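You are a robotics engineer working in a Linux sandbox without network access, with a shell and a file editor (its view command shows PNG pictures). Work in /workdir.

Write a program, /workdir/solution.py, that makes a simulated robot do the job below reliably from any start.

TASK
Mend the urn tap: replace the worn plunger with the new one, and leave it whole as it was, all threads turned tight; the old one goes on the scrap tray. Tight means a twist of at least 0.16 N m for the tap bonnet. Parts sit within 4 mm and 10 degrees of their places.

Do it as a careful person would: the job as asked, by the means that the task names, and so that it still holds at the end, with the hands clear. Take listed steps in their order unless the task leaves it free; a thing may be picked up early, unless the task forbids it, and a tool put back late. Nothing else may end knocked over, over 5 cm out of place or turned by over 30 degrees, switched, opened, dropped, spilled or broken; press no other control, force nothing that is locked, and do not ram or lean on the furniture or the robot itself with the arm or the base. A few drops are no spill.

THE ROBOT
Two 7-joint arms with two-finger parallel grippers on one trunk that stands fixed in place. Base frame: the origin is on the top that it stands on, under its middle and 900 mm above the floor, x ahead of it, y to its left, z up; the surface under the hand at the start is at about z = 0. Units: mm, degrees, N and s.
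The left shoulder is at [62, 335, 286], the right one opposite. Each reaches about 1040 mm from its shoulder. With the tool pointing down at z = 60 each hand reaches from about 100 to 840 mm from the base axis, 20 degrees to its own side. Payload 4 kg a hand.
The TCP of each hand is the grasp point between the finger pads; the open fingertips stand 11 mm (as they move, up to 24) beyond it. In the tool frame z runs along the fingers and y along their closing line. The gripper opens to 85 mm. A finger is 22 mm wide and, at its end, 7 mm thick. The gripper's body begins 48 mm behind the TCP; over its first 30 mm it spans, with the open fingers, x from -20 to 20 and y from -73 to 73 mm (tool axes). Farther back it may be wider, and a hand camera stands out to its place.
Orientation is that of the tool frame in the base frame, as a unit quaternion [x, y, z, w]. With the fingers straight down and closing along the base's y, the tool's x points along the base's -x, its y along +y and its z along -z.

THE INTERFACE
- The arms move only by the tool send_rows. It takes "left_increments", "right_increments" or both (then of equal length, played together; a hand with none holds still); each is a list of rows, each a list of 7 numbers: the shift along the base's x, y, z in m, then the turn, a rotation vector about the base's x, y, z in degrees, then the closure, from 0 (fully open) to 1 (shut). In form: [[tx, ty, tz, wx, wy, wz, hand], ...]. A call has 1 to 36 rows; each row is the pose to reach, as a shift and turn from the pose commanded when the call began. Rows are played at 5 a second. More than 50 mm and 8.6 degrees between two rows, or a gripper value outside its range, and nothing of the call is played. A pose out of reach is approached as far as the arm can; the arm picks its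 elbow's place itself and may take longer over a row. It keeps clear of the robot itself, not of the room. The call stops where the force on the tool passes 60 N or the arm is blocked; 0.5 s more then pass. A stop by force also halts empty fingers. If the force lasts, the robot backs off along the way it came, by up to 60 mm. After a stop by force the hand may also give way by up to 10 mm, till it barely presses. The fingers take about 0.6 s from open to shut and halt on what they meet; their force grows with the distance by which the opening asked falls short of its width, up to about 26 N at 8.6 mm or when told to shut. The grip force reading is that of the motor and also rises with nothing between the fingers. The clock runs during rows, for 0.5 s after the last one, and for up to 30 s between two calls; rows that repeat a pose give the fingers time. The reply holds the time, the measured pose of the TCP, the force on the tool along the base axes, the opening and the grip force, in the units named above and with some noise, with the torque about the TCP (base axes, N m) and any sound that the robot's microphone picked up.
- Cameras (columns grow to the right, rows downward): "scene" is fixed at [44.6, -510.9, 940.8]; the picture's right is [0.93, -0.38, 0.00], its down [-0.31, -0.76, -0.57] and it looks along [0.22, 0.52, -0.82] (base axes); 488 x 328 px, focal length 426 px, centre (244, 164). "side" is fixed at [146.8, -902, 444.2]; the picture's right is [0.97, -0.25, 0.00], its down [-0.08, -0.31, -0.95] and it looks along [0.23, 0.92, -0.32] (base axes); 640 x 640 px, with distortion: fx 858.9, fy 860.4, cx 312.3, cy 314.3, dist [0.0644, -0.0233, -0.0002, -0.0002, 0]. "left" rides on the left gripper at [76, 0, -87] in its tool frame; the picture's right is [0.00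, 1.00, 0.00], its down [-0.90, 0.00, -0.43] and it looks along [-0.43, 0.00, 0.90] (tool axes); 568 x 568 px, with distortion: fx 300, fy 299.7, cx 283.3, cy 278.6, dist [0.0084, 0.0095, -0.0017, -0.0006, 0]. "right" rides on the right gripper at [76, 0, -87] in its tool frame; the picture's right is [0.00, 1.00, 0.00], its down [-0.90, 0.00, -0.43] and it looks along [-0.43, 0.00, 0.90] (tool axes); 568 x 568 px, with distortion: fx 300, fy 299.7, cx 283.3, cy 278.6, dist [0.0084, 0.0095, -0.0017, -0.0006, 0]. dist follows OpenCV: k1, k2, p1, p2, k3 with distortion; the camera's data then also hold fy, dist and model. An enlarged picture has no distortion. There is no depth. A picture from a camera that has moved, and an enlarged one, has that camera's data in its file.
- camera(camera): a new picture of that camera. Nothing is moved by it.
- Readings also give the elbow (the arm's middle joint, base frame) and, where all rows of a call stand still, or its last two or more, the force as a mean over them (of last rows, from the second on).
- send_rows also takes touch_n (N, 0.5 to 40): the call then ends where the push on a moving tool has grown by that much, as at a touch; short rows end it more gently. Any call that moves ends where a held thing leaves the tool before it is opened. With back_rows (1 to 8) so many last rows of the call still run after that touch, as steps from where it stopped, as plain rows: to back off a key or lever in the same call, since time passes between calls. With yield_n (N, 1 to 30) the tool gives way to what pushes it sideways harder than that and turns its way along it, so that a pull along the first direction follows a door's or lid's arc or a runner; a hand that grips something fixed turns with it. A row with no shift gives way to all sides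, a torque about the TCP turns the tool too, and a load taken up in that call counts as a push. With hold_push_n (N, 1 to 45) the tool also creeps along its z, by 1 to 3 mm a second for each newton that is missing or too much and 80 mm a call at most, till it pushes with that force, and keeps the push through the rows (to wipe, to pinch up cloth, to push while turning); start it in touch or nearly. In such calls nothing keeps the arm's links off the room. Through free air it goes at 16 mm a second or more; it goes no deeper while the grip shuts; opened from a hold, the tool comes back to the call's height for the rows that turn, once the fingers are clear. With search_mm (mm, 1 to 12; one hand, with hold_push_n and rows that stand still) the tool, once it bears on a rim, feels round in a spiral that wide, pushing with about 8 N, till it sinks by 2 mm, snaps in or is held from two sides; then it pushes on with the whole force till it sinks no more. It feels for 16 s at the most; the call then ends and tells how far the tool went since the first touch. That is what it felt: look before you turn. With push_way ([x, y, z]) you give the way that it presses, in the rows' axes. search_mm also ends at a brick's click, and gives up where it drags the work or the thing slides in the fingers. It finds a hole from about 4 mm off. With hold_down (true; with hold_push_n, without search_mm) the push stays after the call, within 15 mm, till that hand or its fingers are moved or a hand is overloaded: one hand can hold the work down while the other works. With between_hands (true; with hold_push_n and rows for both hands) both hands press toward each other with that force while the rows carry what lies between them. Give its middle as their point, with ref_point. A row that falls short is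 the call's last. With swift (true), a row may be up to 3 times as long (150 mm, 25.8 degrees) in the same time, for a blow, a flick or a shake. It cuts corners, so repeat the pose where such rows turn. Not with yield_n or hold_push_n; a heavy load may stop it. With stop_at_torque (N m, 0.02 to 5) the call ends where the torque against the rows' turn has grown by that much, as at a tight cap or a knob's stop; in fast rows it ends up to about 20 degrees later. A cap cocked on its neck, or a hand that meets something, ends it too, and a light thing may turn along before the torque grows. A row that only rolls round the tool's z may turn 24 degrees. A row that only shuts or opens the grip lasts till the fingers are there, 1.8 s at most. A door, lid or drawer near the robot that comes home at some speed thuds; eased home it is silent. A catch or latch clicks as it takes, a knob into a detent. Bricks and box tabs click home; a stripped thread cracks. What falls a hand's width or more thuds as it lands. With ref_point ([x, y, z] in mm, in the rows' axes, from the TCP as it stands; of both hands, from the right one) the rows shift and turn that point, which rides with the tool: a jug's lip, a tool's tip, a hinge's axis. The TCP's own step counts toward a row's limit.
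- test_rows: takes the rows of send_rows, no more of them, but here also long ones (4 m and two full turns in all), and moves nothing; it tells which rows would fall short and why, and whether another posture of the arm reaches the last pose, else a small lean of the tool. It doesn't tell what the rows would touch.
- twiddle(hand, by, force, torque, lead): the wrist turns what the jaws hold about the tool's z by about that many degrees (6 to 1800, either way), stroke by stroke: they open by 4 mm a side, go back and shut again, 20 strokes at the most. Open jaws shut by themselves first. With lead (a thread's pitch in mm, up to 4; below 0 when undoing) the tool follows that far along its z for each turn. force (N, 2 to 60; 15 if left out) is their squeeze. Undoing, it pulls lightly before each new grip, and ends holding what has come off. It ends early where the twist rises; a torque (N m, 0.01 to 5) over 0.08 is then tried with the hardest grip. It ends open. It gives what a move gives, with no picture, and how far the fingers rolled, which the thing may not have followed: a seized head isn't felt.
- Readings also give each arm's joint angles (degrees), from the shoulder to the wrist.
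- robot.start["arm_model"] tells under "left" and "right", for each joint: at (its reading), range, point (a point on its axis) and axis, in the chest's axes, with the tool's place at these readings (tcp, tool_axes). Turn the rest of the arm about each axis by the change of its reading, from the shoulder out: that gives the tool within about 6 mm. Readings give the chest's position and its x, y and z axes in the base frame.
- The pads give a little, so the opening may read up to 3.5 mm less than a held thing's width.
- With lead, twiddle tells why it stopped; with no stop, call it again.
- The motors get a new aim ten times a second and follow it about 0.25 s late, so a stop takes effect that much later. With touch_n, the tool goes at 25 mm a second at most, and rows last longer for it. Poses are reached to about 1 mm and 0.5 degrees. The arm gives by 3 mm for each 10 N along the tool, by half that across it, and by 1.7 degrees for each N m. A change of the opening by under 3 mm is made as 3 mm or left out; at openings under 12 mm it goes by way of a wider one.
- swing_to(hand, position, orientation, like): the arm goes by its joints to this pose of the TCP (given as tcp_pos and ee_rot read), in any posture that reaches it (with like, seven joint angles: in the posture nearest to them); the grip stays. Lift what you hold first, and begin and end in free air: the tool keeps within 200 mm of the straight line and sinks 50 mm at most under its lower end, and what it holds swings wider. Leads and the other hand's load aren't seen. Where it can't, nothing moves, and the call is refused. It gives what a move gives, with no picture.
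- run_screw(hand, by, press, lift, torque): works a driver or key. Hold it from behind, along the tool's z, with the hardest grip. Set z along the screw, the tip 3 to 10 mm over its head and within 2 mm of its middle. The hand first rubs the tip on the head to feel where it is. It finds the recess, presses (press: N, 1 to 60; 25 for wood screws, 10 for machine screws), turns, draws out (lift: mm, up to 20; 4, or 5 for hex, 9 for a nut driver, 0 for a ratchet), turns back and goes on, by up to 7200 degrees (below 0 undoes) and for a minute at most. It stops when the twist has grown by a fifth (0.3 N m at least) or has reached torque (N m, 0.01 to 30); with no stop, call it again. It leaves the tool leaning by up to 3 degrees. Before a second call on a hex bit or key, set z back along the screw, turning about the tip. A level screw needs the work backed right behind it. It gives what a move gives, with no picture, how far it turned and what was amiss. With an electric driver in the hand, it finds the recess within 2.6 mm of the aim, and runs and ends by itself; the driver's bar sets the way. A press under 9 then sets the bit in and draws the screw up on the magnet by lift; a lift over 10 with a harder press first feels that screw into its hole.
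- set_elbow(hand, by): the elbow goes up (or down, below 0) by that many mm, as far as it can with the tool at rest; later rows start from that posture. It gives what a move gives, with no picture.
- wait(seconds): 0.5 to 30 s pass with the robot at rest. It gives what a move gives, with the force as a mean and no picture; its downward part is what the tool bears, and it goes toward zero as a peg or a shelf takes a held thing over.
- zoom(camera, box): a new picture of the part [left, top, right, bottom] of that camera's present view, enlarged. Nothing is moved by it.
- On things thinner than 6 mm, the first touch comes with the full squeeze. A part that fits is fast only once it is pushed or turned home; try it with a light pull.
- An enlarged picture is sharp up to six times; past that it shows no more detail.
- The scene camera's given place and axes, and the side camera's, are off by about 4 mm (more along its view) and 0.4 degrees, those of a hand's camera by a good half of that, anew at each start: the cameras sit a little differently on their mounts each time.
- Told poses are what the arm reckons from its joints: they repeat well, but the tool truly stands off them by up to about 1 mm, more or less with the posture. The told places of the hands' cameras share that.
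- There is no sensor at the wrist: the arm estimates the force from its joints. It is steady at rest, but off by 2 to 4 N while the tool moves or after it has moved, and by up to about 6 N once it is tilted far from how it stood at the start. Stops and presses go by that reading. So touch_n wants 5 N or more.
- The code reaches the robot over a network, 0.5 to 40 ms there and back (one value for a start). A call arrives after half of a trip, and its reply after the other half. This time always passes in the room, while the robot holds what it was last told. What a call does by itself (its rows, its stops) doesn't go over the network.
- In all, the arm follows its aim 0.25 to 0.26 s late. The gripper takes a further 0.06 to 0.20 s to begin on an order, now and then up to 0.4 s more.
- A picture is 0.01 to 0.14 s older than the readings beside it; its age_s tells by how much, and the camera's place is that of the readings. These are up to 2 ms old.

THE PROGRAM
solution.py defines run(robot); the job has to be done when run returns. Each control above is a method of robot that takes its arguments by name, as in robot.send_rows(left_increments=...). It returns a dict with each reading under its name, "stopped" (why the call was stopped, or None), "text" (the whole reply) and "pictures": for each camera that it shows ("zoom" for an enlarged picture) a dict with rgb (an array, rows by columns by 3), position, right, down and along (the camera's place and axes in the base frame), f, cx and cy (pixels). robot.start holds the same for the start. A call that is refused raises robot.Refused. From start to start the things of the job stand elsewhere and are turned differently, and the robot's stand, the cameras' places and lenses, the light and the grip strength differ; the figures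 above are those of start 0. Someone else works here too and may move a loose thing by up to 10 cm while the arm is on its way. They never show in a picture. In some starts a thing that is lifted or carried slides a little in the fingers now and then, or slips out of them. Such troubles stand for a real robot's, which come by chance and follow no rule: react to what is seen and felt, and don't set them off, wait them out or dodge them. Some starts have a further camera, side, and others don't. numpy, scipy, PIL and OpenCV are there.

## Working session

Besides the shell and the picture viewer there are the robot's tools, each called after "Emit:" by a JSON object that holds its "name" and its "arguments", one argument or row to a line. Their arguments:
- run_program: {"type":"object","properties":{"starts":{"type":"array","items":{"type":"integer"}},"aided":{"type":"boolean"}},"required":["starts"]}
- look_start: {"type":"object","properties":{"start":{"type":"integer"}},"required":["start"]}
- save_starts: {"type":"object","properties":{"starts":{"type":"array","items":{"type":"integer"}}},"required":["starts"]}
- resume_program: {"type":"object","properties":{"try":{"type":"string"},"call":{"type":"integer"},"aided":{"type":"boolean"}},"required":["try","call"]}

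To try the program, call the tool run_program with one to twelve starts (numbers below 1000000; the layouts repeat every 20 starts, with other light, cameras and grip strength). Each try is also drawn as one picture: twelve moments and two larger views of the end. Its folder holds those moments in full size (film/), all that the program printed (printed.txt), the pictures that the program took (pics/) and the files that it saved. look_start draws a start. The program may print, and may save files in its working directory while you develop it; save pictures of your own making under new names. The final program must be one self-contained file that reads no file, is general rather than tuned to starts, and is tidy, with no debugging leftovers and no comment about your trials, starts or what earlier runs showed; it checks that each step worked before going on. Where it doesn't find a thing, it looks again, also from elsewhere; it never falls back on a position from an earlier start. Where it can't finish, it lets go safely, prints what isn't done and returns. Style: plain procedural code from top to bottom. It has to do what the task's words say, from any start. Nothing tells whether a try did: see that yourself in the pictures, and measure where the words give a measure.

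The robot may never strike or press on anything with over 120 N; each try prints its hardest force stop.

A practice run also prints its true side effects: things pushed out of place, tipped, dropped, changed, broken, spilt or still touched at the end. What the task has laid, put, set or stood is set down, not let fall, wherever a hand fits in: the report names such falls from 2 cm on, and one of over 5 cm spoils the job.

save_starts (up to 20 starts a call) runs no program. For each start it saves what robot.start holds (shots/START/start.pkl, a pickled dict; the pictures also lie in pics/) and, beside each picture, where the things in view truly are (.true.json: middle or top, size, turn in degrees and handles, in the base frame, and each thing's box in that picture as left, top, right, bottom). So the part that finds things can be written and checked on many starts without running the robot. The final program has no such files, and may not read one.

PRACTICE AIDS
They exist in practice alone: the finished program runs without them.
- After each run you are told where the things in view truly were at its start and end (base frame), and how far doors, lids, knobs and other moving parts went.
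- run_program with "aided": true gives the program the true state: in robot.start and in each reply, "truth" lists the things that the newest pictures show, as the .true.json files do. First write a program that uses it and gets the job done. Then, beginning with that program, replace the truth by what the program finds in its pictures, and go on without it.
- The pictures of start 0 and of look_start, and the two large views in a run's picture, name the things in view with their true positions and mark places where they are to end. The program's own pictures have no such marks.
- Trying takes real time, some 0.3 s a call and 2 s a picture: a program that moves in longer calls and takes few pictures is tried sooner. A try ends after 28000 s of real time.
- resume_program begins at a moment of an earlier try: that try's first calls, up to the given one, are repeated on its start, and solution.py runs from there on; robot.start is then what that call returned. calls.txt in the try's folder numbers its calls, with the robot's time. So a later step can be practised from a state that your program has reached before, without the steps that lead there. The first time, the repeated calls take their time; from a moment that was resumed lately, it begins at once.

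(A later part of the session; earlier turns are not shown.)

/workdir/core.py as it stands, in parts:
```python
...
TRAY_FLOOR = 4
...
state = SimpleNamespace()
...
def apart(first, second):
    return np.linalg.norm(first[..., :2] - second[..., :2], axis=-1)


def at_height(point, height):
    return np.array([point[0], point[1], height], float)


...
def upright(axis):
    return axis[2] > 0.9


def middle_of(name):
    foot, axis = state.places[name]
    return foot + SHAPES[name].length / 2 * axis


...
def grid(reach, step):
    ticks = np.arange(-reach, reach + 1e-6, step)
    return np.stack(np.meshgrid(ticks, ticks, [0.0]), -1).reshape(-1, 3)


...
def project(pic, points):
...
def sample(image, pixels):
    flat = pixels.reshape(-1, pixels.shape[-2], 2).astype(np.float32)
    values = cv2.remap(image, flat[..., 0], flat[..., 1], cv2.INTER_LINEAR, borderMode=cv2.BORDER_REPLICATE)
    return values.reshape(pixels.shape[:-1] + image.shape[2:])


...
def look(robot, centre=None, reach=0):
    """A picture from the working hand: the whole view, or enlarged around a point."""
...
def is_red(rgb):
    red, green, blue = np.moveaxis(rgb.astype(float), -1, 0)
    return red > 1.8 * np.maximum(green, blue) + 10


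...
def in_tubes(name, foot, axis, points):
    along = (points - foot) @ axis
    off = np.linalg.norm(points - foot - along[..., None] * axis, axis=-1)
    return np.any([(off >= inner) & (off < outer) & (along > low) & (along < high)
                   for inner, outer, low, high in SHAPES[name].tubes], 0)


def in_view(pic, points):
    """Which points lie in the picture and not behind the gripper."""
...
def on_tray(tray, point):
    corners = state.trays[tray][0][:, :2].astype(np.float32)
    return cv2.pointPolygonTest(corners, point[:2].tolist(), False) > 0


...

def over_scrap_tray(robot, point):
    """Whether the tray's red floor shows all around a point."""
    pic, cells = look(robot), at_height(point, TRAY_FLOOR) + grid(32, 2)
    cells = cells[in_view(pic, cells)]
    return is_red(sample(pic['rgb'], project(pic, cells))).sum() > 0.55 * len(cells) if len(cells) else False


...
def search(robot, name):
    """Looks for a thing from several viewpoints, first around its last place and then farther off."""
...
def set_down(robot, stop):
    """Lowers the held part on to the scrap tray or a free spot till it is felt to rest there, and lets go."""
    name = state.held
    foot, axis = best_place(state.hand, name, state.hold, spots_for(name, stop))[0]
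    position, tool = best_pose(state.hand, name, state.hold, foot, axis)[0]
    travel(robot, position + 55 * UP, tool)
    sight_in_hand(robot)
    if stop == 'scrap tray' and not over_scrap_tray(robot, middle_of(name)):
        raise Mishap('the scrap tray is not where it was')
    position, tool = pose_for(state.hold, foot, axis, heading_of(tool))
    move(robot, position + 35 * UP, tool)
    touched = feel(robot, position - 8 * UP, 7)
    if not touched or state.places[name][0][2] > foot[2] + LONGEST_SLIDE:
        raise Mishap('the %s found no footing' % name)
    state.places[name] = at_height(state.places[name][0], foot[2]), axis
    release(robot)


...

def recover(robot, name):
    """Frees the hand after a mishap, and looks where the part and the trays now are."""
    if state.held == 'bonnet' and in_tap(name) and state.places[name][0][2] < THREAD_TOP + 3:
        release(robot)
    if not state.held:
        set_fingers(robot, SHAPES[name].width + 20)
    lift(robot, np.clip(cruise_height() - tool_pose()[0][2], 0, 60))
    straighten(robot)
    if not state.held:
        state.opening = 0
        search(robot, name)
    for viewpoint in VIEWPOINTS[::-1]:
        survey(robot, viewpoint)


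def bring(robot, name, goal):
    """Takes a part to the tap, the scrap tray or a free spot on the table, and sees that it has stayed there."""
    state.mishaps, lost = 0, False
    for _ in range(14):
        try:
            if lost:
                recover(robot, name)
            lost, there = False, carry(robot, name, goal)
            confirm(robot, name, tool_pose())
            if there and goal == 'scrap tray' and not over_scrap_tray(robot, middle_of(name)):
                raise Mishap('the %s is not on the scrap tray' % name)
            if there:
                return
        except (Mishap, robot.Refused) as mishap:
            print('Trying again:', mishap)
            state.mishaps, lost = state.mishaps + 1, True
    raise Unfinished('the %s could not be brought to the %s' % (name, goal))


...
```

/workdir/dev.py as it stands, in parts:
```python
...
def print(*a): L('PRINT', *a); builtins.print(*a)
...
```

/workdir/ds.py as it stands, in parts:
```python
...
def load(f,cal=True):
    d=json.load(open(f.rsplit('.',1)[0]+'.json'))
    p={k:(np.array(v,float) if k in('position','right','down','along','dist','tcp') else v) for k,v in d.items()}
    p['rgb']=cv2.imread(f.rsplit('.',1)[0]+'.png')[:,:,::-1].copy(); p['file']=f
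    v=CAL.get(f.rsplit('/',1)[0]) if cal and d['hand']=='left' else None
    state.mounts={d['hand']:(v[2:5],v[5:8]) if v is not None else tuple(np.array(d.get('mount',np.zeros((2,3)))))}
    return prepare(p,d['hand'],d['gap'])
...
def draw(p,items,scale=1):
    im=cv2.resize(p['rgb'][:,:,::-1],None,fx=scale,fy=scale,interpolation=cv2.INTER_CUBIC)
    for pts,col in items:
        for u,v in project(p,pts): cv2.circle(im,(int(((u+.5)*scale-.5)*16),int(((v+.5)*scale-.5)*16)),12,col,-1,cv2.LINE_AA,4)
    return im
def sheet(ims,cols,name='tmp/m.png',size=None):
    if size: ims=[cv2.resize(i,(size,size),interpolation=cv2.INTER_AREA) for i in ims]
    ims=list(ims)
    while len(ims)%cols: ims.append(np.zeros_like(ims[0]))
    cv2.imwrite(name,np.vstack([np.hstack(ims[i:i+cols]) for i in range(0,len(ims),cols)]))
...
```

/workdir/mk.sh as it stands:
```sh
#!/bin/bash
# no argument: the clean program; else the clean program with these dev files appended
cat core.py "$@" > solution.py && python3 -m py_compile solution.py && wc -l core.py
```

```bash
cd /workdir && cat > t27.py <<'E'
from ds import *
ims=[]
for d in sorted(glob.glob('runs/02[789]_*')):
    out=[]
    for f in sorted(glob.glob(d+'/p???.json')):
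        j=json.load(open(f))
        if 'dist' not in j or 'worn plunger' not in j['places']: continue
        foot=np.array(j['places']['worn plunger'][0]); t=[x for x in j['truth'] if x['name']=='scrap tray']
        if not t or j['position'][2]>330 or apart(foot,np.array(t[0]['centre']))>90 or foot[2]>70: continue
        pic=load(f); o=[]
        for r in (32,44):
            g=grid(r,2); cells=at_height(foot,4)+g; v=in_view(pic,cells); red=is_red(sample(pic['rgb'],project(pic,cells)))
            ring=np.linalg.norm(g,axis=1); m=v&(ring>r-12)&(ring<=r)
            o+=[round(red[v].mean(),2),round(red[m].mean(),2)]
        out.append((j['held'] is not None,*map(float,o)))
        if d[-3:] in('235','200') and len(ims)<4: ims.append(draw(pic,[(cells[m],(255,0,0))]))
    print(d[-3:],out)
sheet(ims,4,size=380)
E
python3 t27.py
```

```text
200 [(True, 0.96, 0.95, 0.93, 0.88), (False, 0.86, 0.92, 0.9, 0.93)]
201 [(True, 0.95, 0.94, 0.93, 0.87), (False, 0.84, 0.91, 0.89, 0.93)]
202 [(True, 0.95, 0.93, 0.93, 0.87), (False, 0.85, 0.91, 0.89, 0.94)]
203 [(True, 0.95, 0.93, 0.93, 0.87), (False, 0.84, 0.91, 0.89, 0.94)]
204 [(True, 0.95, 0.94, 0.93, 0.87), (False, 0.84, 0.91, 0.89, 0.93)]
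205 [(True, 0.96, 0.95, 0.93, 0.88), (False, 0.85, 0.91, 0.89, 0.93)]
206 [(True, 0.97, 0.97, 0.94, 0.88), (False, 0.86, 0.92, 0.9, 0.94)]
207 [(True, 0.95, 0.93, 0.93, 0.87), (False, 0.85, 0.91, 0.89, 0.94)]
208 [(True, 0.94, 0.92, 0.92, 0.87), (False, 0.84, 0.9, 0.89, 0.93)]
209 [(True, 0.94, 0.93, 0.93, 0.87), (False, 0.85, 0.92, 0.89, 0.93)]
210 [(True, 0.96, 0.94, 0.93, 0.88), (False, 0.85, 0.91, 0.89, 0.93)]
211 [(True, 0.94, 0.92, 0.92, 0.87), (False, 0.85, 0.91, 0.89, 0.93)]
212 [(True, 0.95, 0.93, 0.92, 0.87), (False, 0.84, 0.91, 0.89, 0.93)]
213 [(True, 0.91, 0.92, 0.9, 0.87), (False, 0.81, 0.91, 0.9, 0.94)]
214 [(True, 0.94, 0.92, 0.92, 0.87), (False, 0.85, 0.91, 0.89, 0.93)]
215 [(True, 1.0, 0.99, 0.98, 0.98), (False, 0.85, 0.9, 0.9, 0.94)]
216 [(True, 0.93, 0.94, 0.92, 0.87), (False, 0.83, 0.91, 0.89, 0.93)]
217 [(True, 0.93, 0.95, 0.92, 0.87), (False, 0.83, 0.91, 0.89, 0.93)]
218 [(True, 0.92, 0.94, 0.91, 0.87), (False, 0.83, 0.91, 0.89, 0.93)]
219 [(True, 0.96, 0.95, 0.95, 0.9), (False, 0.85, 0.91, 0.89, 0.93)]
234 [(True, 0.96, 0.95, 0.93, 0.88), (False, 0.85, 0.92, 0.9, 0.94)]
235 [(True, 0.76, 0.69, 0.68, 0.64), (True, 1.0, 1.0, 0.99, 0.99), (False, 0.85, 0.9, 0.9, 0.94)]
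236 [(True, 0.94, 0.92, 0.92, 0.87), (False, 0.84, 0.91, 0.89, 0.93)]
237 [(True, 0.89, 0.88, 0.9, 0.87), (False, 0.82, 0.91, 0.89, 0.93)]
238 [(True, 0.95, 0.94, 0.93, 0.87), (False, 0.85, 0.91, 0.89, 0.93)]
239 [(True, 0.93, 0.9, 0.91, 0.87), (False, 0.84, 0.91, 0.89, 0.93)]
```

View /workdir/tmp/m.png

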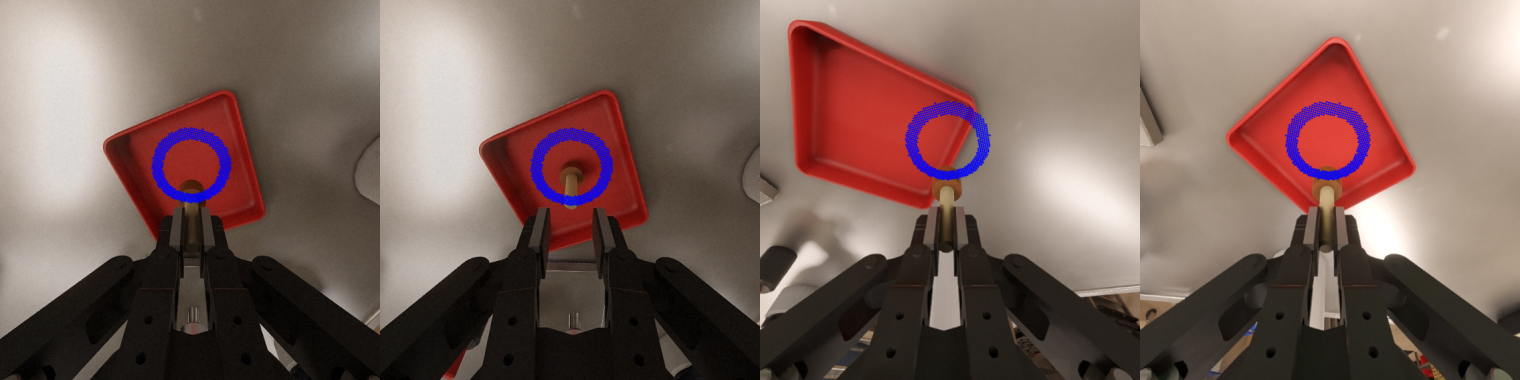

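```bash
cd /workdir && cat > tmp/ed2.py <<'E'
s=open('core.py').read()
def R(a,b):
    global s
    assert s.count(a)==1,(s.count(a),a)
    s=s.replace(a,b)
R('''def over_scrap_tray(robot, point):
    """Whether the tray's red floor shows all around a point."""
    pic, cells = look(robot), at_height(point, TRAY_FLOOR) + grid(32, 2)
    cells = cells[in_view(pic, cells)]
    return is_red(sample(pic['rgb'], project(pic, cells))).sum() > 0.55 * len(cells) if len(cells) else False
''','''def over_scrap_tray(robot, name):
    """Whether the tray's red floor shows all around a part."""
    pic, cells = look(robot), at_height(middle_of(name), TRAY_FLOOR) + grid(40, 2)
    rays = np.linspace(cells, pic['position'], 100)
    shown = in_view(pic, cells) & ~in_tubes(name, *state.places[name], rays).any(0)
    return (is_red(sample(pic['rgb'], project(pic, cells))) & shown).sum() > 0.8 * shown.sum()
''')
R("stop == 'scrap tray' and not over_scrap_tray(robot, middle_of(name))","stop == 'scrap tray' and not over_scrap_tray(robot, name)")
R("goal == 'scrap tray' and not over_scrap_tray(robot, middle_of(name))","goal == 'scrap tray' and not over_scrap_tray(robot, name)")
R('''                recover(robot, name)
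            lost, there''','''                recover(robot, name)
            if goal == 'scrap tray' and state.mishaps > 3 and not state.held and on_tray('scrap', middle_of(name)):
                return
            lost, there''')
open('core.py','w').write(s)
E
python3 tmp/ed2.py && cat > t27.py <<'E'
from ds import *
for d in sorted(glob.glob('runs/02[5689]_*')):
    out=[]
    for f in sorted(glob.glob(d+'/p???.json')):
        j=json.load(open(f))
        if 'dist' not in j or 'worn plunger' not in j['places']: continue
        foot,axis=np.array(j['places']['worn plunger']); t=[x for x in j['truth'] if x['name']=='scrap tray']
        if not t or j['position'][2]>330 or apart(foot,np.array(t[0]['centre']))>90 or foot[2]>70: continue
        pic=load(f); name='worn plunger'; state.places={name:(foot,axis)}
        cells = at_height(middle_of(name), TRAY_FLOOR) + grid(40, 2)
        rays = np.linspace(cells, pic['position'], 100)
        shown = in_view(pic, cells) & ~in_tubes(name, *state.places[name], rays).any(0)
        out.append('%s%s %.2f'%('H' if j['held'] else '-','u' if upright(axis) else 'L',(is_red(sample(pic['rgb'], project(pic, cells))) & shown).sum()/shown.sum()))
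    print(d[-3:],*out,end=' | ')
E
python3 t27.py; ./mk.sh dev.py; cp core.py tmp/core_v6.py
```

```text
120 Hu 1.00 -u 0.99 | 121 | 122 Hu 1.00 -u 0.99 | 123 | 124 Hu 1.00 -u 0.99 | 125 Hu 1.00 -u 0.99 | 121 Hu 1.00 -u 0.99 | 122 Hu 1.00 -u 0.99 | 123 Hu 1.00 -u 0.99 | 126 Hu 1.00 -u 0.99 | 127 Hu 1.00 -u 0.99 | 128 Hu 1.00 -u 0.99 | 210 Hu 1.00 -u 0.99 | 211 Hu 1.00 -u 0.99 | 212 Hu 1.00 -u 0.99 | 213 Hu 1.00 -u 0.99 | 214 Hu 1.00 -u 1.00 | 215 Hu 1.00 -u 1.00 | 216 Hu 1.00 -u 0.99 | 217 Hu 1.00 -u 0.99 | 218 Hu 1.00 -u 0.99 | 219 Hu 1.00 -u 0.99 | 234 Hu 1.00 -u 1.00 | 235 Hu 0.70 Hu 1.00 -u 0.99 | 236 Hu 1.00 -u 0.99 | 237 Hu 1.00 -u 0.99 | 238 Hu 1.00 -u 0.99 | 239 Hu 1.00 -u 0.99 | 1197 core.py
```

Emit:
{"name": "run_program", "arguments": {
  "starts": [1000,1001,1002,1003,1004,1005,1006,1007,1008,1009,1010,1011],
  "aided": true
}}

```text
start 1000: the program ran to its end; ended at 413 s after 265 calls; force stops 0; side effects: none; picture: runs/030_start1000/film.png
truly, at the start (base frame, mm): urn tap body middle [239.0, -68.0, 50.0], turned -77.0 degrees; new plunger middle [267.0, 158.0, 40.0], turned -91.0 degrees; tap bonnet middle [225.0, -71.0, 135.0], turned -77.0 degrees; scrap tray middle [281.0, -260.0, 15.0], turned 36.0 degrees; urn tap leaflet middle [662.0, 120.0, 133.0], turned -85.0 degrees; spares tray middle [267.0, 178.0, 9.0], turned -91.0 degrees
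truly, at the end (base frame, mm): urn tap body middle [239.0, -68.0, 50.0], turned -77.0 degrees; tap bonnet middle [224.0, -71.0, 135.0], turned -77.0 degrees; worn plunger middle [281.0, -261.0, 40.0], turned -77.0 degrees; scrap tray middle [281.0, -260.0, 15.0], turned 36.0 degrees
truly, parts that move: label drawer slides from 0 (shut) to 240 (open) mm: 0 at the start, 0 to 0 on the way, 0 at the end; scoop drawer slides from 0 (shut) to 240 (open) mm: 0 at the start, 0 to 0 on the way, 0 at the end

start 1001: the program ran to its end; ended at 461 s after 295 calls; force stops 0; side effects: none; picture: runs/030_start1001/film.png
truly, at the start (base frame, mm): urn tap body middle [298.0, 75.0, 50.0], turned -51.0 degrees; new plunger middle [336.0, 312.0, 40.0], turned -71.0 degrees; tap bonnet middle [287.0, 66.0, 135.0], turned -51.0 degrees; scrap tray middle [206.0, -153.0, 15.0], turned 4.0 degrees; urn tap leaflet middle [603.0, 302.0, 133.0], turned -84.0 degrees; spares tray middle [329.0, 331.0, 9.0], turned -71.0 degrees; chopping board middle [650.0, -220.0, 7.0], turned 90.0 degrees
truly, at the end (base frame, mm): urn tap body middle [298.0, 75.0, 50.0], turned -52.0 degrees; new plunger middle [286.0, 66.0, 102.0], turned -116.0 degrees; tap spring middle [287.0, 66.0, 105.0], turned 101.0 degrees; tap bonnet middle [287.0, 66.0, 135.0], turned -53.0 degrees; worn plunger middle [205.0, -156.0, 40.0], turned -82.0 degrees; scrap tray middle [206.0, -153.0, 15.0], turned 4.0 degrees
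truly, parts that move: label drawer slides from 0 (shut) to 240 (open) mm: 0 at the start, 0 to 0 on the way, 0 at the end; scoop drawer slides from 0 (shut) to 240 (open) mm: 0 at the start, 0 to 0 on the way, 0 at the end
Trying again: the spring is not where it was

start 1002: the program ran to its end; ended at 427 s after 271 calls; force stops 0; side effects: none; picture: runs/030_start1002/film.png
truly, at the start (base frame, mm): urn tap body middle [172.0, -56.0, 50.0], turned -88.0 degrees; new plunger middle [269.0, 114.0, 40.0], turned -70.0 degrees; tap bonnet middle [157.0, -57.0, 135.0], turned -88.0 degrees; scrap tray middle [278.0, -262.0, 15.0], turned -76.0 degrees; urn tap leaflet middle [586.0, 77.0, 133.0], turned -106.0 degrees; chopping board middle [600.0, -420.0, 7.0], turned 90.0 degrees; spares tray middle [262.0, 133.0, 9.0], turned -70.0 degrees
truly, at the end (base frame, mm): urn tap body middle [172.0, -57.0, 50.0], turned -88.0 degrees; new plunger middle [157.0, -57.0, 102.0], turned -93.0 degrees; tap bonnet middle [157.0, -57.0, 135.0], turned -88.0 degrees; worn plunger middle [279.0, -266.0, 40.0], turned -87.0 degrees; scrap tray middle [278.0, -262.0, 15.0], turned -76.0 degrees
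truly, parts that move: label drawer slides from 0 (shut) to 240 (open) mm: 0 at the start, 0 to 0 on the way, 0 at the end

start 1003: the program ran to its end; ended at 422 s after 266 calls; force stops 0; side effects: none; picture: runs/030_start1003/film.png
truly, at the start (base frame, mm): urn tap body middle [332.0, 26.0, 50.0], turned -27.0 degrees; new plunger middle [303.0, 257.0, 40.0], turned -65.0 degrees; tap bonnet middle [326.0, 12.0, 135.0], turned -27.0 degrees; scrap tray middle [223.0, -196.0, 15.0], turned 78.0 degrees; spares tray middle [294.0, 275.0, 9.0], turned -65.0 degrees; urn tap leaflet middle [626.0, 151.0, 133.0], turned -89.0 degrees; chopping board middle [650.0, -270.0, 7.0], turned 90.0 degrees
truly, at the end (base frame, mm): urn tap body middle [332.0, 26.0, 50.0], turned -27.0 degrees; new plunger middle [325.0, 12.0, 102.0], turned -95.0 degrees; tap spring middle [326.0, 11.0, 105.0], turned -28.0 degrees; tap bonnet middle [326.0, 12.0, 135.0], turned -29.0 degrees; worn plunger middle [223.0, -197.0, 40.0], turned -60.0 degrees; scrap tray middle [223.0, -196.0, 15.0], turned 78.0 degrees
truly, parts that move: label drawer slides from 0 (shut) to 240 (open) mm: 0 at the start, 0 to 0 on the way, 0 at the end; scoop drawer slides from 0 (shut) to 240 (open) mm: 0 at the start, 0 to 0 on the way, 0 at the end

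start 1004: the program ran to its end; ended at 424 s after 267 calls; force stops 0; side effects: none; picture: runs/030_start1004/film.png
truly, at the start (base frame, mm): urn tap body middle [381.0, -81.0, 50.0], turned -134.0 degrees; new plunger middle [274.0, 161.0, 40.0], turned -88.0 degrees; tap bonnet middle [371.0, -71.0, 135.0], turned -134.0 degrees; scrap tray middle [311.0, -298.0, 15.0], turned -78.0 degrees; urn tap leaflet middle [622.0, 112.0, 133.0], turned -96.0 degrees; spares tray middle [273.0, 181.0, 9.0], turned -88.0 degrees
truly, at the end (base frame, mm): urn tap body middle [381.0, -81.0, 50.0], turned -134.0 degrees; new plunger middle [371.0, -71.0, 102.0], turned -102.0 degrees; tap bonnet middle [371.0, -71.0, 135.0], turned -131.0 degrees; worn plunger middle [315.0, -306.0, 40.0], turned -179.0 degrees; scrap tray middle [311.0, -298.0, 15.0], turned -78.0 degrees

start 1005: the program ran to its end; ended at 424 s after 268 calls; force stops 0; side effects: none; picture: runs/030_start1005/film.png
truly, at the start (base frame, mm): urn tap body middle [156.0, 67.0, 50.0], turned -68.0 degrees; new plunger middle [244.0, 219.0, 40.0], turned -98.0 degrees; tap bonnet middle [142.0, 61.0, 135.0], turned -68.0 degrees; scrap tray middle [255.0, -182.0, 15.0], turned 95.0 degrees; urn tap leaflet middle [496.0, 171.0, 133.0], turned -102.0 degrees; spares tray middle [247.0, 239.0, 9.0], turned -98.0 degrees
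truly, at the end (base frame, mm): urn tap body middle [155.0, 67.0, 50.0], turned -68.0 degrees; new plunger middle [142.0, 61.0, 102.0], turned -97.0 degrees; tap bonnet middle [141.0, 61.0, 135.0], turned -67.0 degrees; worn plunger middle [254.0, -185.0, 40.0], turned -67.0 degrees; scrap tray middle [255.0, -182.0, 15.0], turned 95.0 degrees; tea towel middle [499.0, -680.0, 3.0], its own corners [[611.0, -770.0, 1.0], [612.0, -764.0, 3.0], [604.0, -765.0, 5.0], [601.0, -768.0, 6.0]], 26% lying open
truly, parts that move: label drawer slides from 0 (shut) to 240 (open) mm: 0 at the start, 0 to 0 on the way, 0 at the end; scoop drawer slides from 0 (shut) to 240 (open) mm: 0 at the start, 0 to 0 on the way, 0 at the end

start 1006: the program ran to its end; ended at 467 s after 302 calls; force stops 0; side effects: none; picture: runs/030_start1006/film.png
truly, at the start (base frame, mm): urn tap body middle [175.0, -22.0, 50.0], turned -59.0 degrees; new plunger middle [300.0, 196.0, 40.0], turned -95.0 degrees; tap bonnet middle [162.0, -30.0, 135.0], turned -59.0 degrees; scrap tray middle [234.0, -255.0, 15.0], turned -16.0 degrees; urn tap leaflet middle [582.0, 157.0, 133.0], turned -108.0 degrees; chopping board middle [600.0, -320.0, 7.0], turned 90.0 degrees; spares tray middle [302.0, 215.0, 9.0], turned -95.0 degrees
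truly, at the end (base frame, mm): urn tap body middle [175.0, -22.0, 50.0], turned -59.0 degrees; new plunger middle [162.0, -30.0, 102.0], turned -140.0 degrees; tap bonnet middle [162.0, -30.0, 135.0], turned -58.0 degrees; worn plunger middle [235.0, -254.0, 40.0], turned -59.0 degrees; scrap tray middle [234.0, -255.0, 15.0], turned -16.0 degrees; tea towel middle [499.0, -680.0, 3.0], its own corners [[611.0, -770.0, 1.0], [612.0, -764.0, 3.0], [604.0, -765.0, 5.0], [601.0, -768.0, 6.0]], 26% lying open
Trying again: the bonnet is no longer in the fingers

start 1007: the program ran to its end; ended at 411 s after 266 calls; force stops 0; side effects: none; picture: runs/030_start1007/film.png
truly, at the start (base frame, mm): urn tap body middle [364.0, -88.0, 50.0], turned -129.0 degrees; new plunger middle [300.0, 116.0, 40.0], turned -97.0 degrees; tap bonnet middle [352.0, -79.0, 135.0], turned -129.0 degrees; scrap tray middle [251.0, -319.0, 15.0], turned 57.0 degrees; urn tap leaflet middle [628.0, 120.0, 133.0], turned -73.0 degrees; spares tray middle [302.0, 136.0, 9.0], turned -97.0 degrees
truly, at the end (base frame, mm): urn tap body middle [363.0, -88.0, 50.0], turned -129.0 degrees; new plunger middle [352.0, -79.0, 102.0], turned -111.0 degrees; tap bonnet middle [352.0, -79.0, 135.0], turned -126.0 degrees; worn plunger middle [254.0, -319.0, 40.0], turned -144.0 degrees; scrap tray middle [251.0, -319.0, 15.0], turned 57.0 degrees
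truly, parts that move: label drawer slides from 0 (shut) to 240 (open) mm: 0 at the start, 0 to 0 on the way, 0 at the end; scoop drawer slides from 0 (shut) to 240 (open) mm: 0 at the start, 0 to 0 on the way, 0 at the end

start 1008: the program ran to its end; ended at 453 s after 272 calls; force stops 0; side effects: none; picture: runs/030_start1008/film.png
truly, at the start (base frame, mm): urn tap body middle [272.0, -8.0, 50.0], turned -43.0 degrees; new plunger middle [211.0, 165.0, 40.0], turned -99.0 degrees; tap bonnet middle [261.0, -19.0, 135.0], turned -43.0 degrees; scrap tray middle [214.0, -297.0, 15.0], turned 110.0 degrees; urn tap leaflet middle [560.0, 81.0, 133.0], turned -97.0 degrees; chopping board middle [550.0, -370.0, 7.0], turned 90.0 degrees; spares tray middle [214.0, 185.0, 9.0], turned -99.0 degrees
truly, at the end (base frame, mm): urn tap body middle [271.0, -9.0, 50.0], turned -43.0 degrees; new plunger middle [261.0, -20.0, 102.0], turned -115.0 degrees; tap spring middle [262.0, -18.0, 105.0], turned -46.0 degrees; tap bonnet middle [261.0, -20.0, 135.0], turned -44.0 degrees; worn plunger middle [215.0, -300.0, 40.0], turned -58.0 degrees; scrap tray middle [214.0, -297.0, 15.0], turned 110.0 degrees; tea towel middle [449.0, -730.0, 3.0], its own corners [[561.0, -820.0, 1.0], [562.0, -814.0, 3.0], [554.0, -815.0, 5.0], [551.0, -818.0, 6.0]], 26% lying open
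truly, parts that move: label drawer slides from 0 (shut) to 240 (open) mm: 0 at the start, 0 to 0 on the way, 0 at the end; scoop drawer slides from 0 (shut) to 240 (open) mm: 0 at the start, 0 to 0 on the way, 0 at the end

start 1009: the program ran to its end; ended at 413 s after 268 calls; force stops 0; side effects: none; picture: runs/030_start1009/film.png
truly, at the start (base frame, mm): urn tap body middle [174.0, 18.0, 50.0], turned -58.0 degrees; new plunger middle [216.0, 253.0, 40.0], turned -107.0 degrees; tap bonnet middle [161.0, 11.0, 135.0], turned -58.0 degrees; scrap tray middle [199.0, -196.0, 15.0], turned 148.0 degrees; urn tap leaflet middle [512.0, 221.0, 133.0], turned -81.0 degrees; chopping board middle [550.0, -270.0, 7.0], turned 90.0 degrees; spares tray middle [222.0, 272.0, 9.0], turned -107.0 degrees
truly, at the end (base frame, mm): urn tap body middle [174.0, 18.0, 50.0], turned -58.0 degrees; new plunger middle [161.0, 10.0, 102.0], turned -107.0 degrees; tap spring middle [161.0, 10.0, 105.0], turned -13.0 degrees; tap bonnet middle [161.0, 10.0, 135.0], turned -57.0 degrees; worn plunger middle [195.0, -200.0, 40.0], turned -59.0 degrees; scrap tray middle [199.0, -196.0, 15.0], turned 148.0 degrees; tea towel middle [449.0, -630.0, 3.0], its own corners [[561.0, -721.0, 1.0], [562.0, -714.0, 3.0], [553.0, -716.0, 5.0], [551.0, -719.0, 6.0]], 26% lying open
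truly, parts that move: label drawer slides from 0 (shut) to 240 (open) mm: 0 at the start, 0 to 0 on the way, 0 at the end; scoop drawer slides from 0 (shut) to 240 (open) mm: 0 at the start, 0 to 0 on the way, 0 at the end

start 1010: the program ran to its end; ended at 435 s after 269 calls; force stops 0; side effects: none; picture: runs/030_start1010/film.png
truly, at the start (base frame, mm): urn tap body middle [205.0, 79.0, 50.0], turned -19.0 degrees; new plunger middle [236.0, 223.0, 40.0], turned -81.0 degrees; tap bonnet middle [200.0, 65.0, 135.0], turned -19.0 degrees; scrap tray middle [264.0, -175.0, 15.0], turned -162.0 degrees; urn tap leaflet middle [486.0, 209.0, 133.0], turned -104.0 degrees; spares tray middle [233.0, 242.0, 9.0], turned -81.0 degrees; chopping board middle [550.0, -270.0, 7.0], turned 90.0 degrees
truly, at the end (base frame, mm): urn tap body middle [204.0, 79.0, 50.0], turned -19.0 degrees; new plunger middle [200.0, 65.0, 102.0], turned -82.0 degrees; tap spring middle [200.0, 65.0, 105.0], turned 113.0 degrees; tap bonnet middle [199.0, 65.0, 135.0], turned -19.0 degrees; worn plunger middle [260.0, -182.0, 40.0], turned -34.0 degrees; scrap tray middle [264.0, -175.0, 15.0], turned -162.0 degrees; tea towel middle [449.0, -630.0, 3.0], its own corners [[561.0, -721.0, 1.0], [562.0, -714.0, 3.0], [553.0, -716.0, 5.0], [551.0, -719.0, 6.0]], 26% lying open
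truly, parts that move: label drawer slides from 0 (shut) to 240 (open) mm: 0 at the start, 0 to 0 on the way, 0 at the end; scoop drawer slides from 0 (shut) to 240 (open) mm: 0 at the start, 0 to 0 on the way, 0 at the end

start 1011: the program ran to its end; ended at 445 s after 273 calls; force stops 0; side effects: none; picture: runs/030_start1011/film.png
truly, at the start (base frame, mm): urn tap body middle [290.0, 116.0, 50.0], turned -138.0 degrees; new plunger middle [203.0, 306.0, 40.0], turned -110.0 degrees; tap bonnet middle [280.0, 127.0, 135.0], turned -138.0 degrees; scrap tray middle [149.0, -88.0, 15.0], turned 173.0 degrees; urn tap leaflet middle [550.0, 265.0, 133.0], turned -101.0 degrees; spares tray middle [209.0, 324.0, 9.0], turned -110.0 degrees; chopping board middle [550.0, -220.0, 7.0], turned 90.0 degrees
truly, at the end (base frame, mm): urn tap body middle [290.0, 116.0, 50.0], turned -138.0 degrees; new plunger middle [280.0, 127.0, 102.0], turned -125.0 degrees; tap bonnet middle [280.0, 127.0, 135.0], turned -135.0 degrees; worn plunger middle [150.0, -87.0, 40.0], turned -123.0 degrees; scrap tray middle [149.0, -88.0, 15.0], turned 173.0 degrees; tea towel middle [449.0, -580.0, 3.0], its own corners [[561.0, -670.0, 1.0], [562.0, -664.0, 3.0], [554.0, -665.0, 5.0], [551.0, -668.0, 6.0]], 26% lying open
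truly, parts that move: label drawer slides from 0 (shut) to 240 (open) mm: 0 at the start, 0 to 0 on the way, 0 at the end; scoop drawer slides from 0 (shut) to 240 (open) mm: 0 at the start, 0 to 0 on the way, 0 at the end
```

```bash
cd /workdir; cat > chk.py <<'E'
import sys,glob,re,ast,numpy as np
for d in sorted(glob.glob('runs/'+sys.argv[1]+'*')):
    t=open(d+'/log.txt').read()
    end=ast.literal_eval(re.search(r'END (.*)',t).group(1))
    fits=[(float(a)+float(b),n) for n,a,b in re.findall(r'fit p\d+ ([a-z ]+) \[.*share ([\d.]+) scan (-?[\d.]+)',t)]
    shares=sorted((float(a),n) for n,a in re.findall(r'fit p\d+ ([a-z ]+) \[.*share ([\d.]+) scan',t))
    b=np.array(end['tap bonnet'][0]); off=lambda n:(np.array(end[n][0])-b*[1,1,0]).astype(int).tolist()+[end[n][2]]
    print(d[9:],'pl',off('new plunger'),'sp',off('tap spring'),'bz',b[2],'dyaw',(end['tap bonnet'][1]-end['urn tap body'][1]+180)%360-180,'worn z',end['worn plunger'][0][2],
          '| low %.2f %s'%min(fits),'| feels30',t.count('feel 30'),'feels8',t.count('feel 8'),'mishaps',t.count('MISHAP'),'tight',t.count('torque asked for'))
E
python3 chk.py 030; python3 chk.py 02[789] | awk '{print $1, $(NF-11),$(NF-10),$(NF-9),$(NF-8), $(NF-6), $(NF-4)}' | tr '\n' ';'
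```

```text
start1000 pl [0, 0, 102, 0] sp [1, -1, 105, 0] bz 135.0 dyaw 0.0 worn z 40.0 | low 1.32 new plunger | feels30 1 feels8 2 mishaps 0 tight 1
start1001 pl [-1, 0, 102, 0] sp [0, 0, 105, 0] bz 135.0 dyaw -1.0 worn z 40.0 | low 0.01 spring | feels30 1 feels8 2 mishaps 1 tight 1
start1002 pl [0, 0, 102, 0] sp [0, 1, 105, 0] bz 135.0 dyaw 0.0 worn z 40.0 | low 1.23 new plunger | feels30 1 feels8 2 mishaps 0 tight 1
start1003 pl [-1, 0, 102, 0] sp [0, -1, 105, 0] bz 135.0 dyaw -2.0 worn z 40.0 | low 1.34 new plunger | feels30 1 feels8 2 mishaps 0 tight 1
start1004 pl [0, 0, 102, 0] sp [0, 0, 105, 0] bz 135.0 dyaw 3.0 worn z 40.0 | low 1.36 new plunger | feels30 1 feels8 2 mishaps 0 tight 1
start1005 pl [1, 0, 102, 0] sp [0, 1, 105, 0] bz 135.0 dyaw 1.0 worn z 40.0 | low 1.32 new plunger | feels30 1 feels8 2 mishaps 0 tight 1
start1006 pl [0, 0, 102, 0] sp [-1, 0, 105, 0] bz 135.0 dyaw 1.0 worn z 40.0 | low 0.88 new plunger | feels30 1 feels8 2 mishaps 1 tight 1
start1007 pl [0, 0, 102, 1] sp [1, -2, 105, 1] bz 135.0 dyaw 3.0 worn z 40.0 | low 1.29 new plunger | feels30 1 feels8 2 mishaps 0 tight 1
start1008 pl [0, 0, 102, 0] sp [1, 2, 105, 0] bz 135.0 dyaw -1.0 worn z 40.0 | low 1.33 new plunger | feels30 1 feels8 2 mishaps 0 tight 1
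start1009 pl [0, 0, 102, 0] sp [0, 0, 105, 0] bz 135.0 dyaw 1.0 worn z 40.0 | low 1.36 new plunger | feels30 1 feels8 2 mishaps 0 tight 1
start1010 pl [1, 0, 102, 0] sp [1, 0, 105, 0] bz 135.0 dyaw 0.0 worn z 40.0 | low 1.34 worn plunger | feels30 1 feels8 2 mishaps 0 tight 1
start1011 pl [0, 0, 102, 0] sp [1, 0, 105, 0] bz 135.0 dyaw 3.0 worn z 40.0 | low 1.34 new plunger | feels30 1 feels8 2 mishaps 0 tight 1
start200 1.36 new plunger | 1 2;start201 1.32 new plunger | 1 2;start202 1.05 new plunger | 1 2;start203 1.38 new plunger | 1 2;start204 1.29 new plunger | 1 2;start205 1.33 worn plunger | 1 2;start206 1.33 new plunger | 1 2;start207 1.16 new plunger | 2 3;start208 1.10 new plunger | 1 2;start209 1.32 worn plunger | 1 2;start210 1.33 new plunger | 1 3;start211 1.31 new plunger | 3 2;start212 1.35 new plunger | 1 2;start213 1.30 new plunger | 1 2;start214 1.34 new plunger | 1 2;start215 low 0.01 spring | 1 2;start216 1.39 worn plunger | 1 2;start217 1.30 worn plunger | 2 3;start218 1.26 new plunger | 1 2;start219 1.33 new plunger | 1 2;start234 0.06 new plunger | 1 2;start235 1.36 new plunger | 1 2;start236 1.34 new plunger | 1 2;start237 1.08 new plunger | 1 2;start238 low 0.34 neck | 1 2;start239 0.10 new plunger | 1 2;
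```

```bash
cd /workdir && for r in 027_start207 028_start217 028_start210; do echo == $r; awk '/BROUGHT worn/{f=1} f' runs/$r/log.txt | grep "feel 30\|feel 8\|fit.*neck\|fit.*new plunger\|fit.*bonnet\|BROUGHT" | cut -c1-165 | sed 's/axis.*share/share/' ; done; for r in 030_start1006 027_start202 027_start208 029_start237; do grep "fit.*new plunger" runs/$r/log.txt | awk '{for(i=1;i<=NF;i++) if($i=="share" && $(i+1)+$(i+3)<1.15) print}' | cut -c1-150; done
```

```text
== 027_start207
148 228.8 BROUGHT worn plunger scrap tray
153 236.0   fit p025 new plunger [300.23 115.69   4.25] share 0.61 scan 0.73 true-est [-0.2  0.3 -0.3] tilt 0 yaw -97.0
163 248.2   fit p026 neck [352.05 -79.39   0.27] share 0.96 scan 0.74 
165 249.4   fit p027 new plunger [340.21 -58.33 119.67] share 0.92 scan 0.77 true-est [-0.2  0.4  0.3] tilt 0 yaw -111.0
167 253.3   feel 30 True tcp [352.47 -80.42 163.09] miss [ 0.42 -0.46 31.87] F [ 0.  -0.2  0.5] [352.36 -80.08  93.87]
169 254.3   fit p028 new plunger [352.62 -79.68  93.31] share 0.87 scan 0.65 true-est [-0.8  0.5  0.7] tilt 0 yaw -111.0
173 258.0   fit p029 neck [352.02 -79.55   0.22] share 0.96 scan 0.73 
175 259.2   fit p030 new plunger [339.94 -58.38 119.82] share 0.94 scan 0.77 true-est [ 0.1 -0.6  1.2] tilt 1 yaw -111.0
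177 263.9   feel 30 False tcp [352.53 -80.94 139.21] miss [ 0.34 -0.53  7.71] F [-1.5  2.4 13.7] [352.43 -79.7   69.72]
179 264.9   fit p031 new plunger [352.57 -79.9   69.74] share 0.88 scan 0.28 true-est [-0.5  0.1  0.3] tilt 0 yaw -111.0
190 279.3   fit p032 new plunger [353.09 -80.97  66.13] share 0.79 scan 0.53 true-est [-1.1  1.  -0.1] tilt 2 yaw -111.0
190 279.3 BROUGHT new plunger tap
204 296.1   fit p034 new plunger [353.23 -81.05  66.1 ] share 0.71 scan 0.61 true-est [-1.2  1.  -0.1] tilt 2 yaw -111.0
206 300.0   feel 8 True tcp [353.32 -81.66 174.92] miss [ 0.08 -0.6  55.52] F [ 0.1 -0.2 -0.4] [353.35 -81.71 135.52]
210 303.4   fit p035 new plunger [353.33 -81.21  66.11] share 0.75 scan 0.62 true-est [-1.3  1.2 -0.1] tilt 2 yaw -111.0
213 310.5   feel 8 True tcp [353.46 -81.2  138.14] miss [ 0.12  0.03 18.74] F [0.3 1.  0.4] [353.51 -80.89  98.74]
217 313.9 BROUGHT spring tap
225 322.6   fit p038 bonnet [438.94  36.17  -0.04] share 0.94 scan 0.71 true-est [ 0.1 -0.2  0. ] tilt 0 yaw -120.0
235 336.7   fit p039 neck [352.31 -79.48   0.12] share 0.92 scan 0.71 
237 337.8   fit p040 bonnet [328.34 -58.83 157.72] share 0.93 scan 0.79 true-est [-0.4  0.7  0.3] tilt 0 yaw -128.0
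239 343.7   feel 8 True tcp [352.48 -79.71 148.2 ] miss [0.06 0.32 8.32] F [-0.6  0.2  0.2] [352.29 -79.26  97.82]
241 344.8   fit p041 bonnet [352.32 -79.3   98.03] share 0.95 scan 0.80 true-est [-0.4  0.2 -0. ] tilt 0 yaw -128.0
279 425.2   fit p042 bonnet [352.35 -79.47  90.11] share 0.92 scan 0.72 true-est [-0.4  0.5 -0.1] tilt 0 yaw -128.0
279 425.2 BROUGHT bonnet tap
== 028_start217
184 294.3 BROUGHT worn plunger scrap tray
189 301.2   fit p032 new plunger [304.62 213.1    4.25] share 0.66 scan 0.74 true-est [ 0.4  0.9 -0.3] tilt 0 yaw -115.0
199 313.5   fit p033 neck [205.23  16.08   0.04] share 0.96 scan 0.74 
201 314.7   fit p034 new plunger [198.94  -7.57 119.65] share 0.96 scan 0.75 true-est [-0.1  1.6  0.4] tilt 0 yaw -100.0
203 318.4   feel 30 True tcp [205.53  16.72 162.37] miss [ 0.32  0.25 31.45] F [-2.2 -1.2  4.1] [205.71  16.2   93.45]
205 319.4   fit p035 new plunger [205.73  16.32  93.33] share 0.93 scan 0.62 true-est [0.4 1.6 0.7] tilt 0 yaw -100.0
209 322.8   fit p036 neck [204.98  16.06   0.24] share 0.96 scan 0.71 
211 323.9   fit p037 new plunger [198.65  -6.34 119.48] share 0.91 scan 0.71 true-est [0.3 1.3 0.5] tilt 1 yaw -100.0
213 328.7   feel 30 False tcp [205.14  16.84 136.97] miss [ 0.15 -0.07  5.56] F [-1.4 -3.6 16.6] [205.19  15.98  67.56]
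215 329.7   fit p038 new plunger [205.26  16.03  67.19] share 0.90 scan 0.45 true-est [0.8 2.  0.8] tilt 0 yaw -99.0
226 342.8   fit p039 new plunger [205.22  16.19  66.12] share 0.79 scan 0.69 true-est [ 0.8  0.8 -0.1] tilt 1 yaw -99.0
226 342.8 BROUGHT new plunger tap
240 362.1   fit p041 new plunger [205.26  16.26  66.16] share 0.81 scan 0.72 true-est [ 0.7  0.7 -0.2] tilt 1 yaw -99.0
242 365.9   feel 8 True tcp [205.25  16.79 174.21] miss [ 0.1   0.97 55.02] F [-1.7  0.   1. ] [205.5   17.33 135.02]
246 369.3   fit p042 new plunger [205.41  16.53  66.17] share 0.82 scan 0.71 true-est [ 0.6  0.5 -0.2] tilt 1 yaw -99.0
249 376.9   feel 8 True tcp [205.34  16.61 125.63] miss [0.04 0.51 6.44] F [-0.8  0.9  2.1] [205.45  16.94  86.43]
253 379.9 BROUGHT spring tap
261 388.5   fit p045 bonnet [351.55 -35.05  -0.04] share 0.93 scan 0.65 true-est [0.4 2.1 0. ] tilt 0 yaw -90.0
271 401.7   fit p046 neck [205.1   15.58   0.02] share 0.91 scan 0.76 
273 402.9   fit p047 bonnet [173.69   6.04 158.37] share 0.94 scan 0.78 true-est [0.2 1.9 0.6] tilt 0 yaw -105.0
275 408.4   feel 8 True tcp [204.3   15.77 148.93] miss [-0.32  0.2   8.47] F [-0.2  0.6  3.5] [204.7   15.81  97.97]
277 409.4   fit p048 bonnet [205.3   15.97  97.8 ] share 0.94 scan 0.79 true-est [-0.4  1.1  0.2] tilt 0 yaw -106.0
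315 487.8   fit p049 bonnet [204.87  15.77  90.02] share 0.91 scan 0.76 true-est [ 0.1  1.2 -0. ] tilt 0 yaw -105.0
315 487.8 BROUGHT bonnet tap
== 028_start210
150 230.2 BROUGHT worn plunger scrap tray
158 246.9   fit p025 new plunger [236.64 223.58   4.31] share 0.69 scan 0.73 true-est [-0.6 -0.6 -0.3] tilt 0 yaw -81.0
168 258.7   fit p026 neck [199.48  65.37   0.3 ] share 0.99 scan 0.72 
170 259.8   fit p027 new plunger [193.2   42.01 120.71] share 0.98 scan 0.73 true-est [-0.2 -0.9 -0.7] tilt 0 yaw -82.0
172 264.6   feel 30 False tcp [198.75  65.8  135.67] miss [-0.17  0.34  5.12] F [-2.8 -2.1 11.5] [199.6   65.6   67.12]
174 265.6   fit p028 new plunger [199.64  65.71  66.52] share 0.98 scan 0.42 true-est [-0.5 -0.8 -0.5] tilt 0 yaw -82.0
186 279.2   fit p029 new plunger [199.72  65.19  66.12] share 0.72 scan 0.69 true-est [ 0.3 -1.2 -0.1] tilt 0 yaw -82.0
186 279.2 BROUGHT new plunger tap
202 305.9   fit p031 new plunger [199.67  64.83  66.14] share 0.64 scan 0.69 true-est [ 0.3 -0.8 -0.1] tilt 0 yaw -82.0
204 309.4   feel 8 True tcp [200.19  64.55 175.4 ] miss [ 0.02  0.57 56.27] F [ 0.7 -2.4  1.7] [199.79  65.25 136.27]
208 312.8   fit p032 new plunger [199.68  64.99  66.11] share 0.66 scan 0.69 true-est [ 0.3 -1.  -0.1] tilt 0 yaw -82.0
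211 320.1   feel 8 True tcp [199.56  63.97 127.11] miss [-0.61 -0.16  7.98] F [0.9 1.  3.8] [198.93  64.9   87.99]
215 323.4 BROUGHT spring tap
223 330.2   fit p035 bonnet [138.06 -66.47  -0.28] share 0.88 scan 0.73 true-est [-0.1 -0.5  0.3] tilt 0 yaw -36.0
233 343.9   fit p036 neck [199.87  65.49   0.07] share 0.94 scan 0.78 
235 345.0   fit p037 bonnet [176.66  89.4  158.43] share 0.94 scan 0.75 true-est [-0.7 -0.4 -0.4] tilt 0 yaw -18.0
237 350.4   feel 8 True tcp [199.56  65.63 148.72] miss [-0.5  -0.05  8.44] F [0.3 1.8 1.3] [199.36  65.49  97.94]
239 351.4   fit p038 bonnet [199.65  65.01  97.62] share 0.92 scan 0.77 true-est [0.3 0.  0.4] tilt 0 yaw -19.0
277 426.7   fit p039 bonnet [199.55  65.23  90.09] share 0.91 scan 0.73 true-est [ 0.5 -0.2 -0.1] tilt 0 yaw -19.0
277 426.7 BROUGHT bonnet tap
170 253.8   fit p028 new plunger [162.64 -30.87  66.83] axis [-0.06 -0.06] share 0.88 scan 0.00 true-est [-0.6  0.9 -0.8] tilt 0 yaw -140.0
171 254.9   fit p028 new plunger [158.03 -57.65  67.11] axis [-0.57  0.8 ] share 0.82 scan 0.23 true-est [-0.8  0.6 -1.1] tilt 1 yaw -100.0
156 246.2   fit p025 new plunger [211.33 169.78   3.99] axis [-0.06 -0.  ] share 0.62 scan 0.51 true-est [-0.3 -4.8  0. ] tilt 0 yaw -99.0
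168 260.7   fit p027 new plunger [249.35 -39.76 127.76] axis [0.17 0.57] share 0.45 scan 0.65 true-est [-1.3 -3.2 -7.8] tilt 0 yaw -114.0
168 260.4   fit p028 new plunger [204.5   18.94  75.8 ] axis [-0.34 -0.4 ] share 0.76 scan 0.32 true-est [ 0.6 -2.1 -9.8] tilt 0 yaw -99.0
```

```bash
cd /workdir && grep "new plunger" runs/027_start208/log.txt | cut -c1-175 | head -12; python3 - <<'E'
import cv2, numpy as np
fs=['runs/027_start208/o003.jpg','runs/027_start208/o025.jpg','runs/027_start208/o027.jpg','runs/029_start237/o028.jpg']
ims=[cv2.resize(cv2.imread(f),(420,420)) for f in fs]
cv2.imwrite('tmp/m.png',np.hstack(ims))
E
```

```text
 14  30.8   fit p003 new plunger [218.8  167.14   8.72] axis [-0.06 -0.06] share 0.70 scan 0.70 true-est [-7.8 -2.1 -4.7] tilt 0 yaw -99.0
148 229.2 choose new plunger right hold [-0. -0. 69.] 0
156 246.2   fit p025 new plunger [211.33 169.78   3.99] axis [-0.06 -0.  ] share 0.62 scan 0.51 true-est [-0.3 -4.8  0. ] tilt 0 yaw -99.0
161 252.9 picked new plunger right hold [-0.7   0.   69.55] gap 10.0 gripN 25.0 F [-1.2 -0.5 -0.9] j [ 51.  48. -40.  86.  34.  58. -24.]
168 260.7   fit p027 new plunger [249.35 -39.76 127.76] axis [0.17 0.57] share 0.45 scan 0.65 true-est [-1.3 -3.2 -7.8] tilt 0 yaw -114.0
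172 266.6   fit p028 new plunger [262.78 -15.21  69.93] axis [-0.74 -1.49] share 0.92 scan 0.57 true-est [-1.6 -4.5 -3.9] tilt 1 yaw -114.0
183 280.1   fit p029 new plunger [260.52 -18.93  66.12] axis [0.06 0.06] share 0.78 scan 0.71 true-est [ 0.5 -1.1 -0.1] tilt 0 yaw -114.0
183 280.1 BROUGHT new plunger tap
197 297.4   fit p031 new plunger [260.47 -18.74  66.09] axis [ 0.11 -0.06] share 0.63 scan 0.74 true-est [ 0.5 -1.3 -0.1] tilt 0 yaw -114.0
269 430.1 END {'urn tap body': ([272.0, -9.0, 50.0], -43.0, 0), 'new plunger': ([261.0, -20.0, 102.0], -114.0, 0), 'tap bonnet': ([261.0, -20.0, 135.0], -42.0, 0), 'tap spring
```

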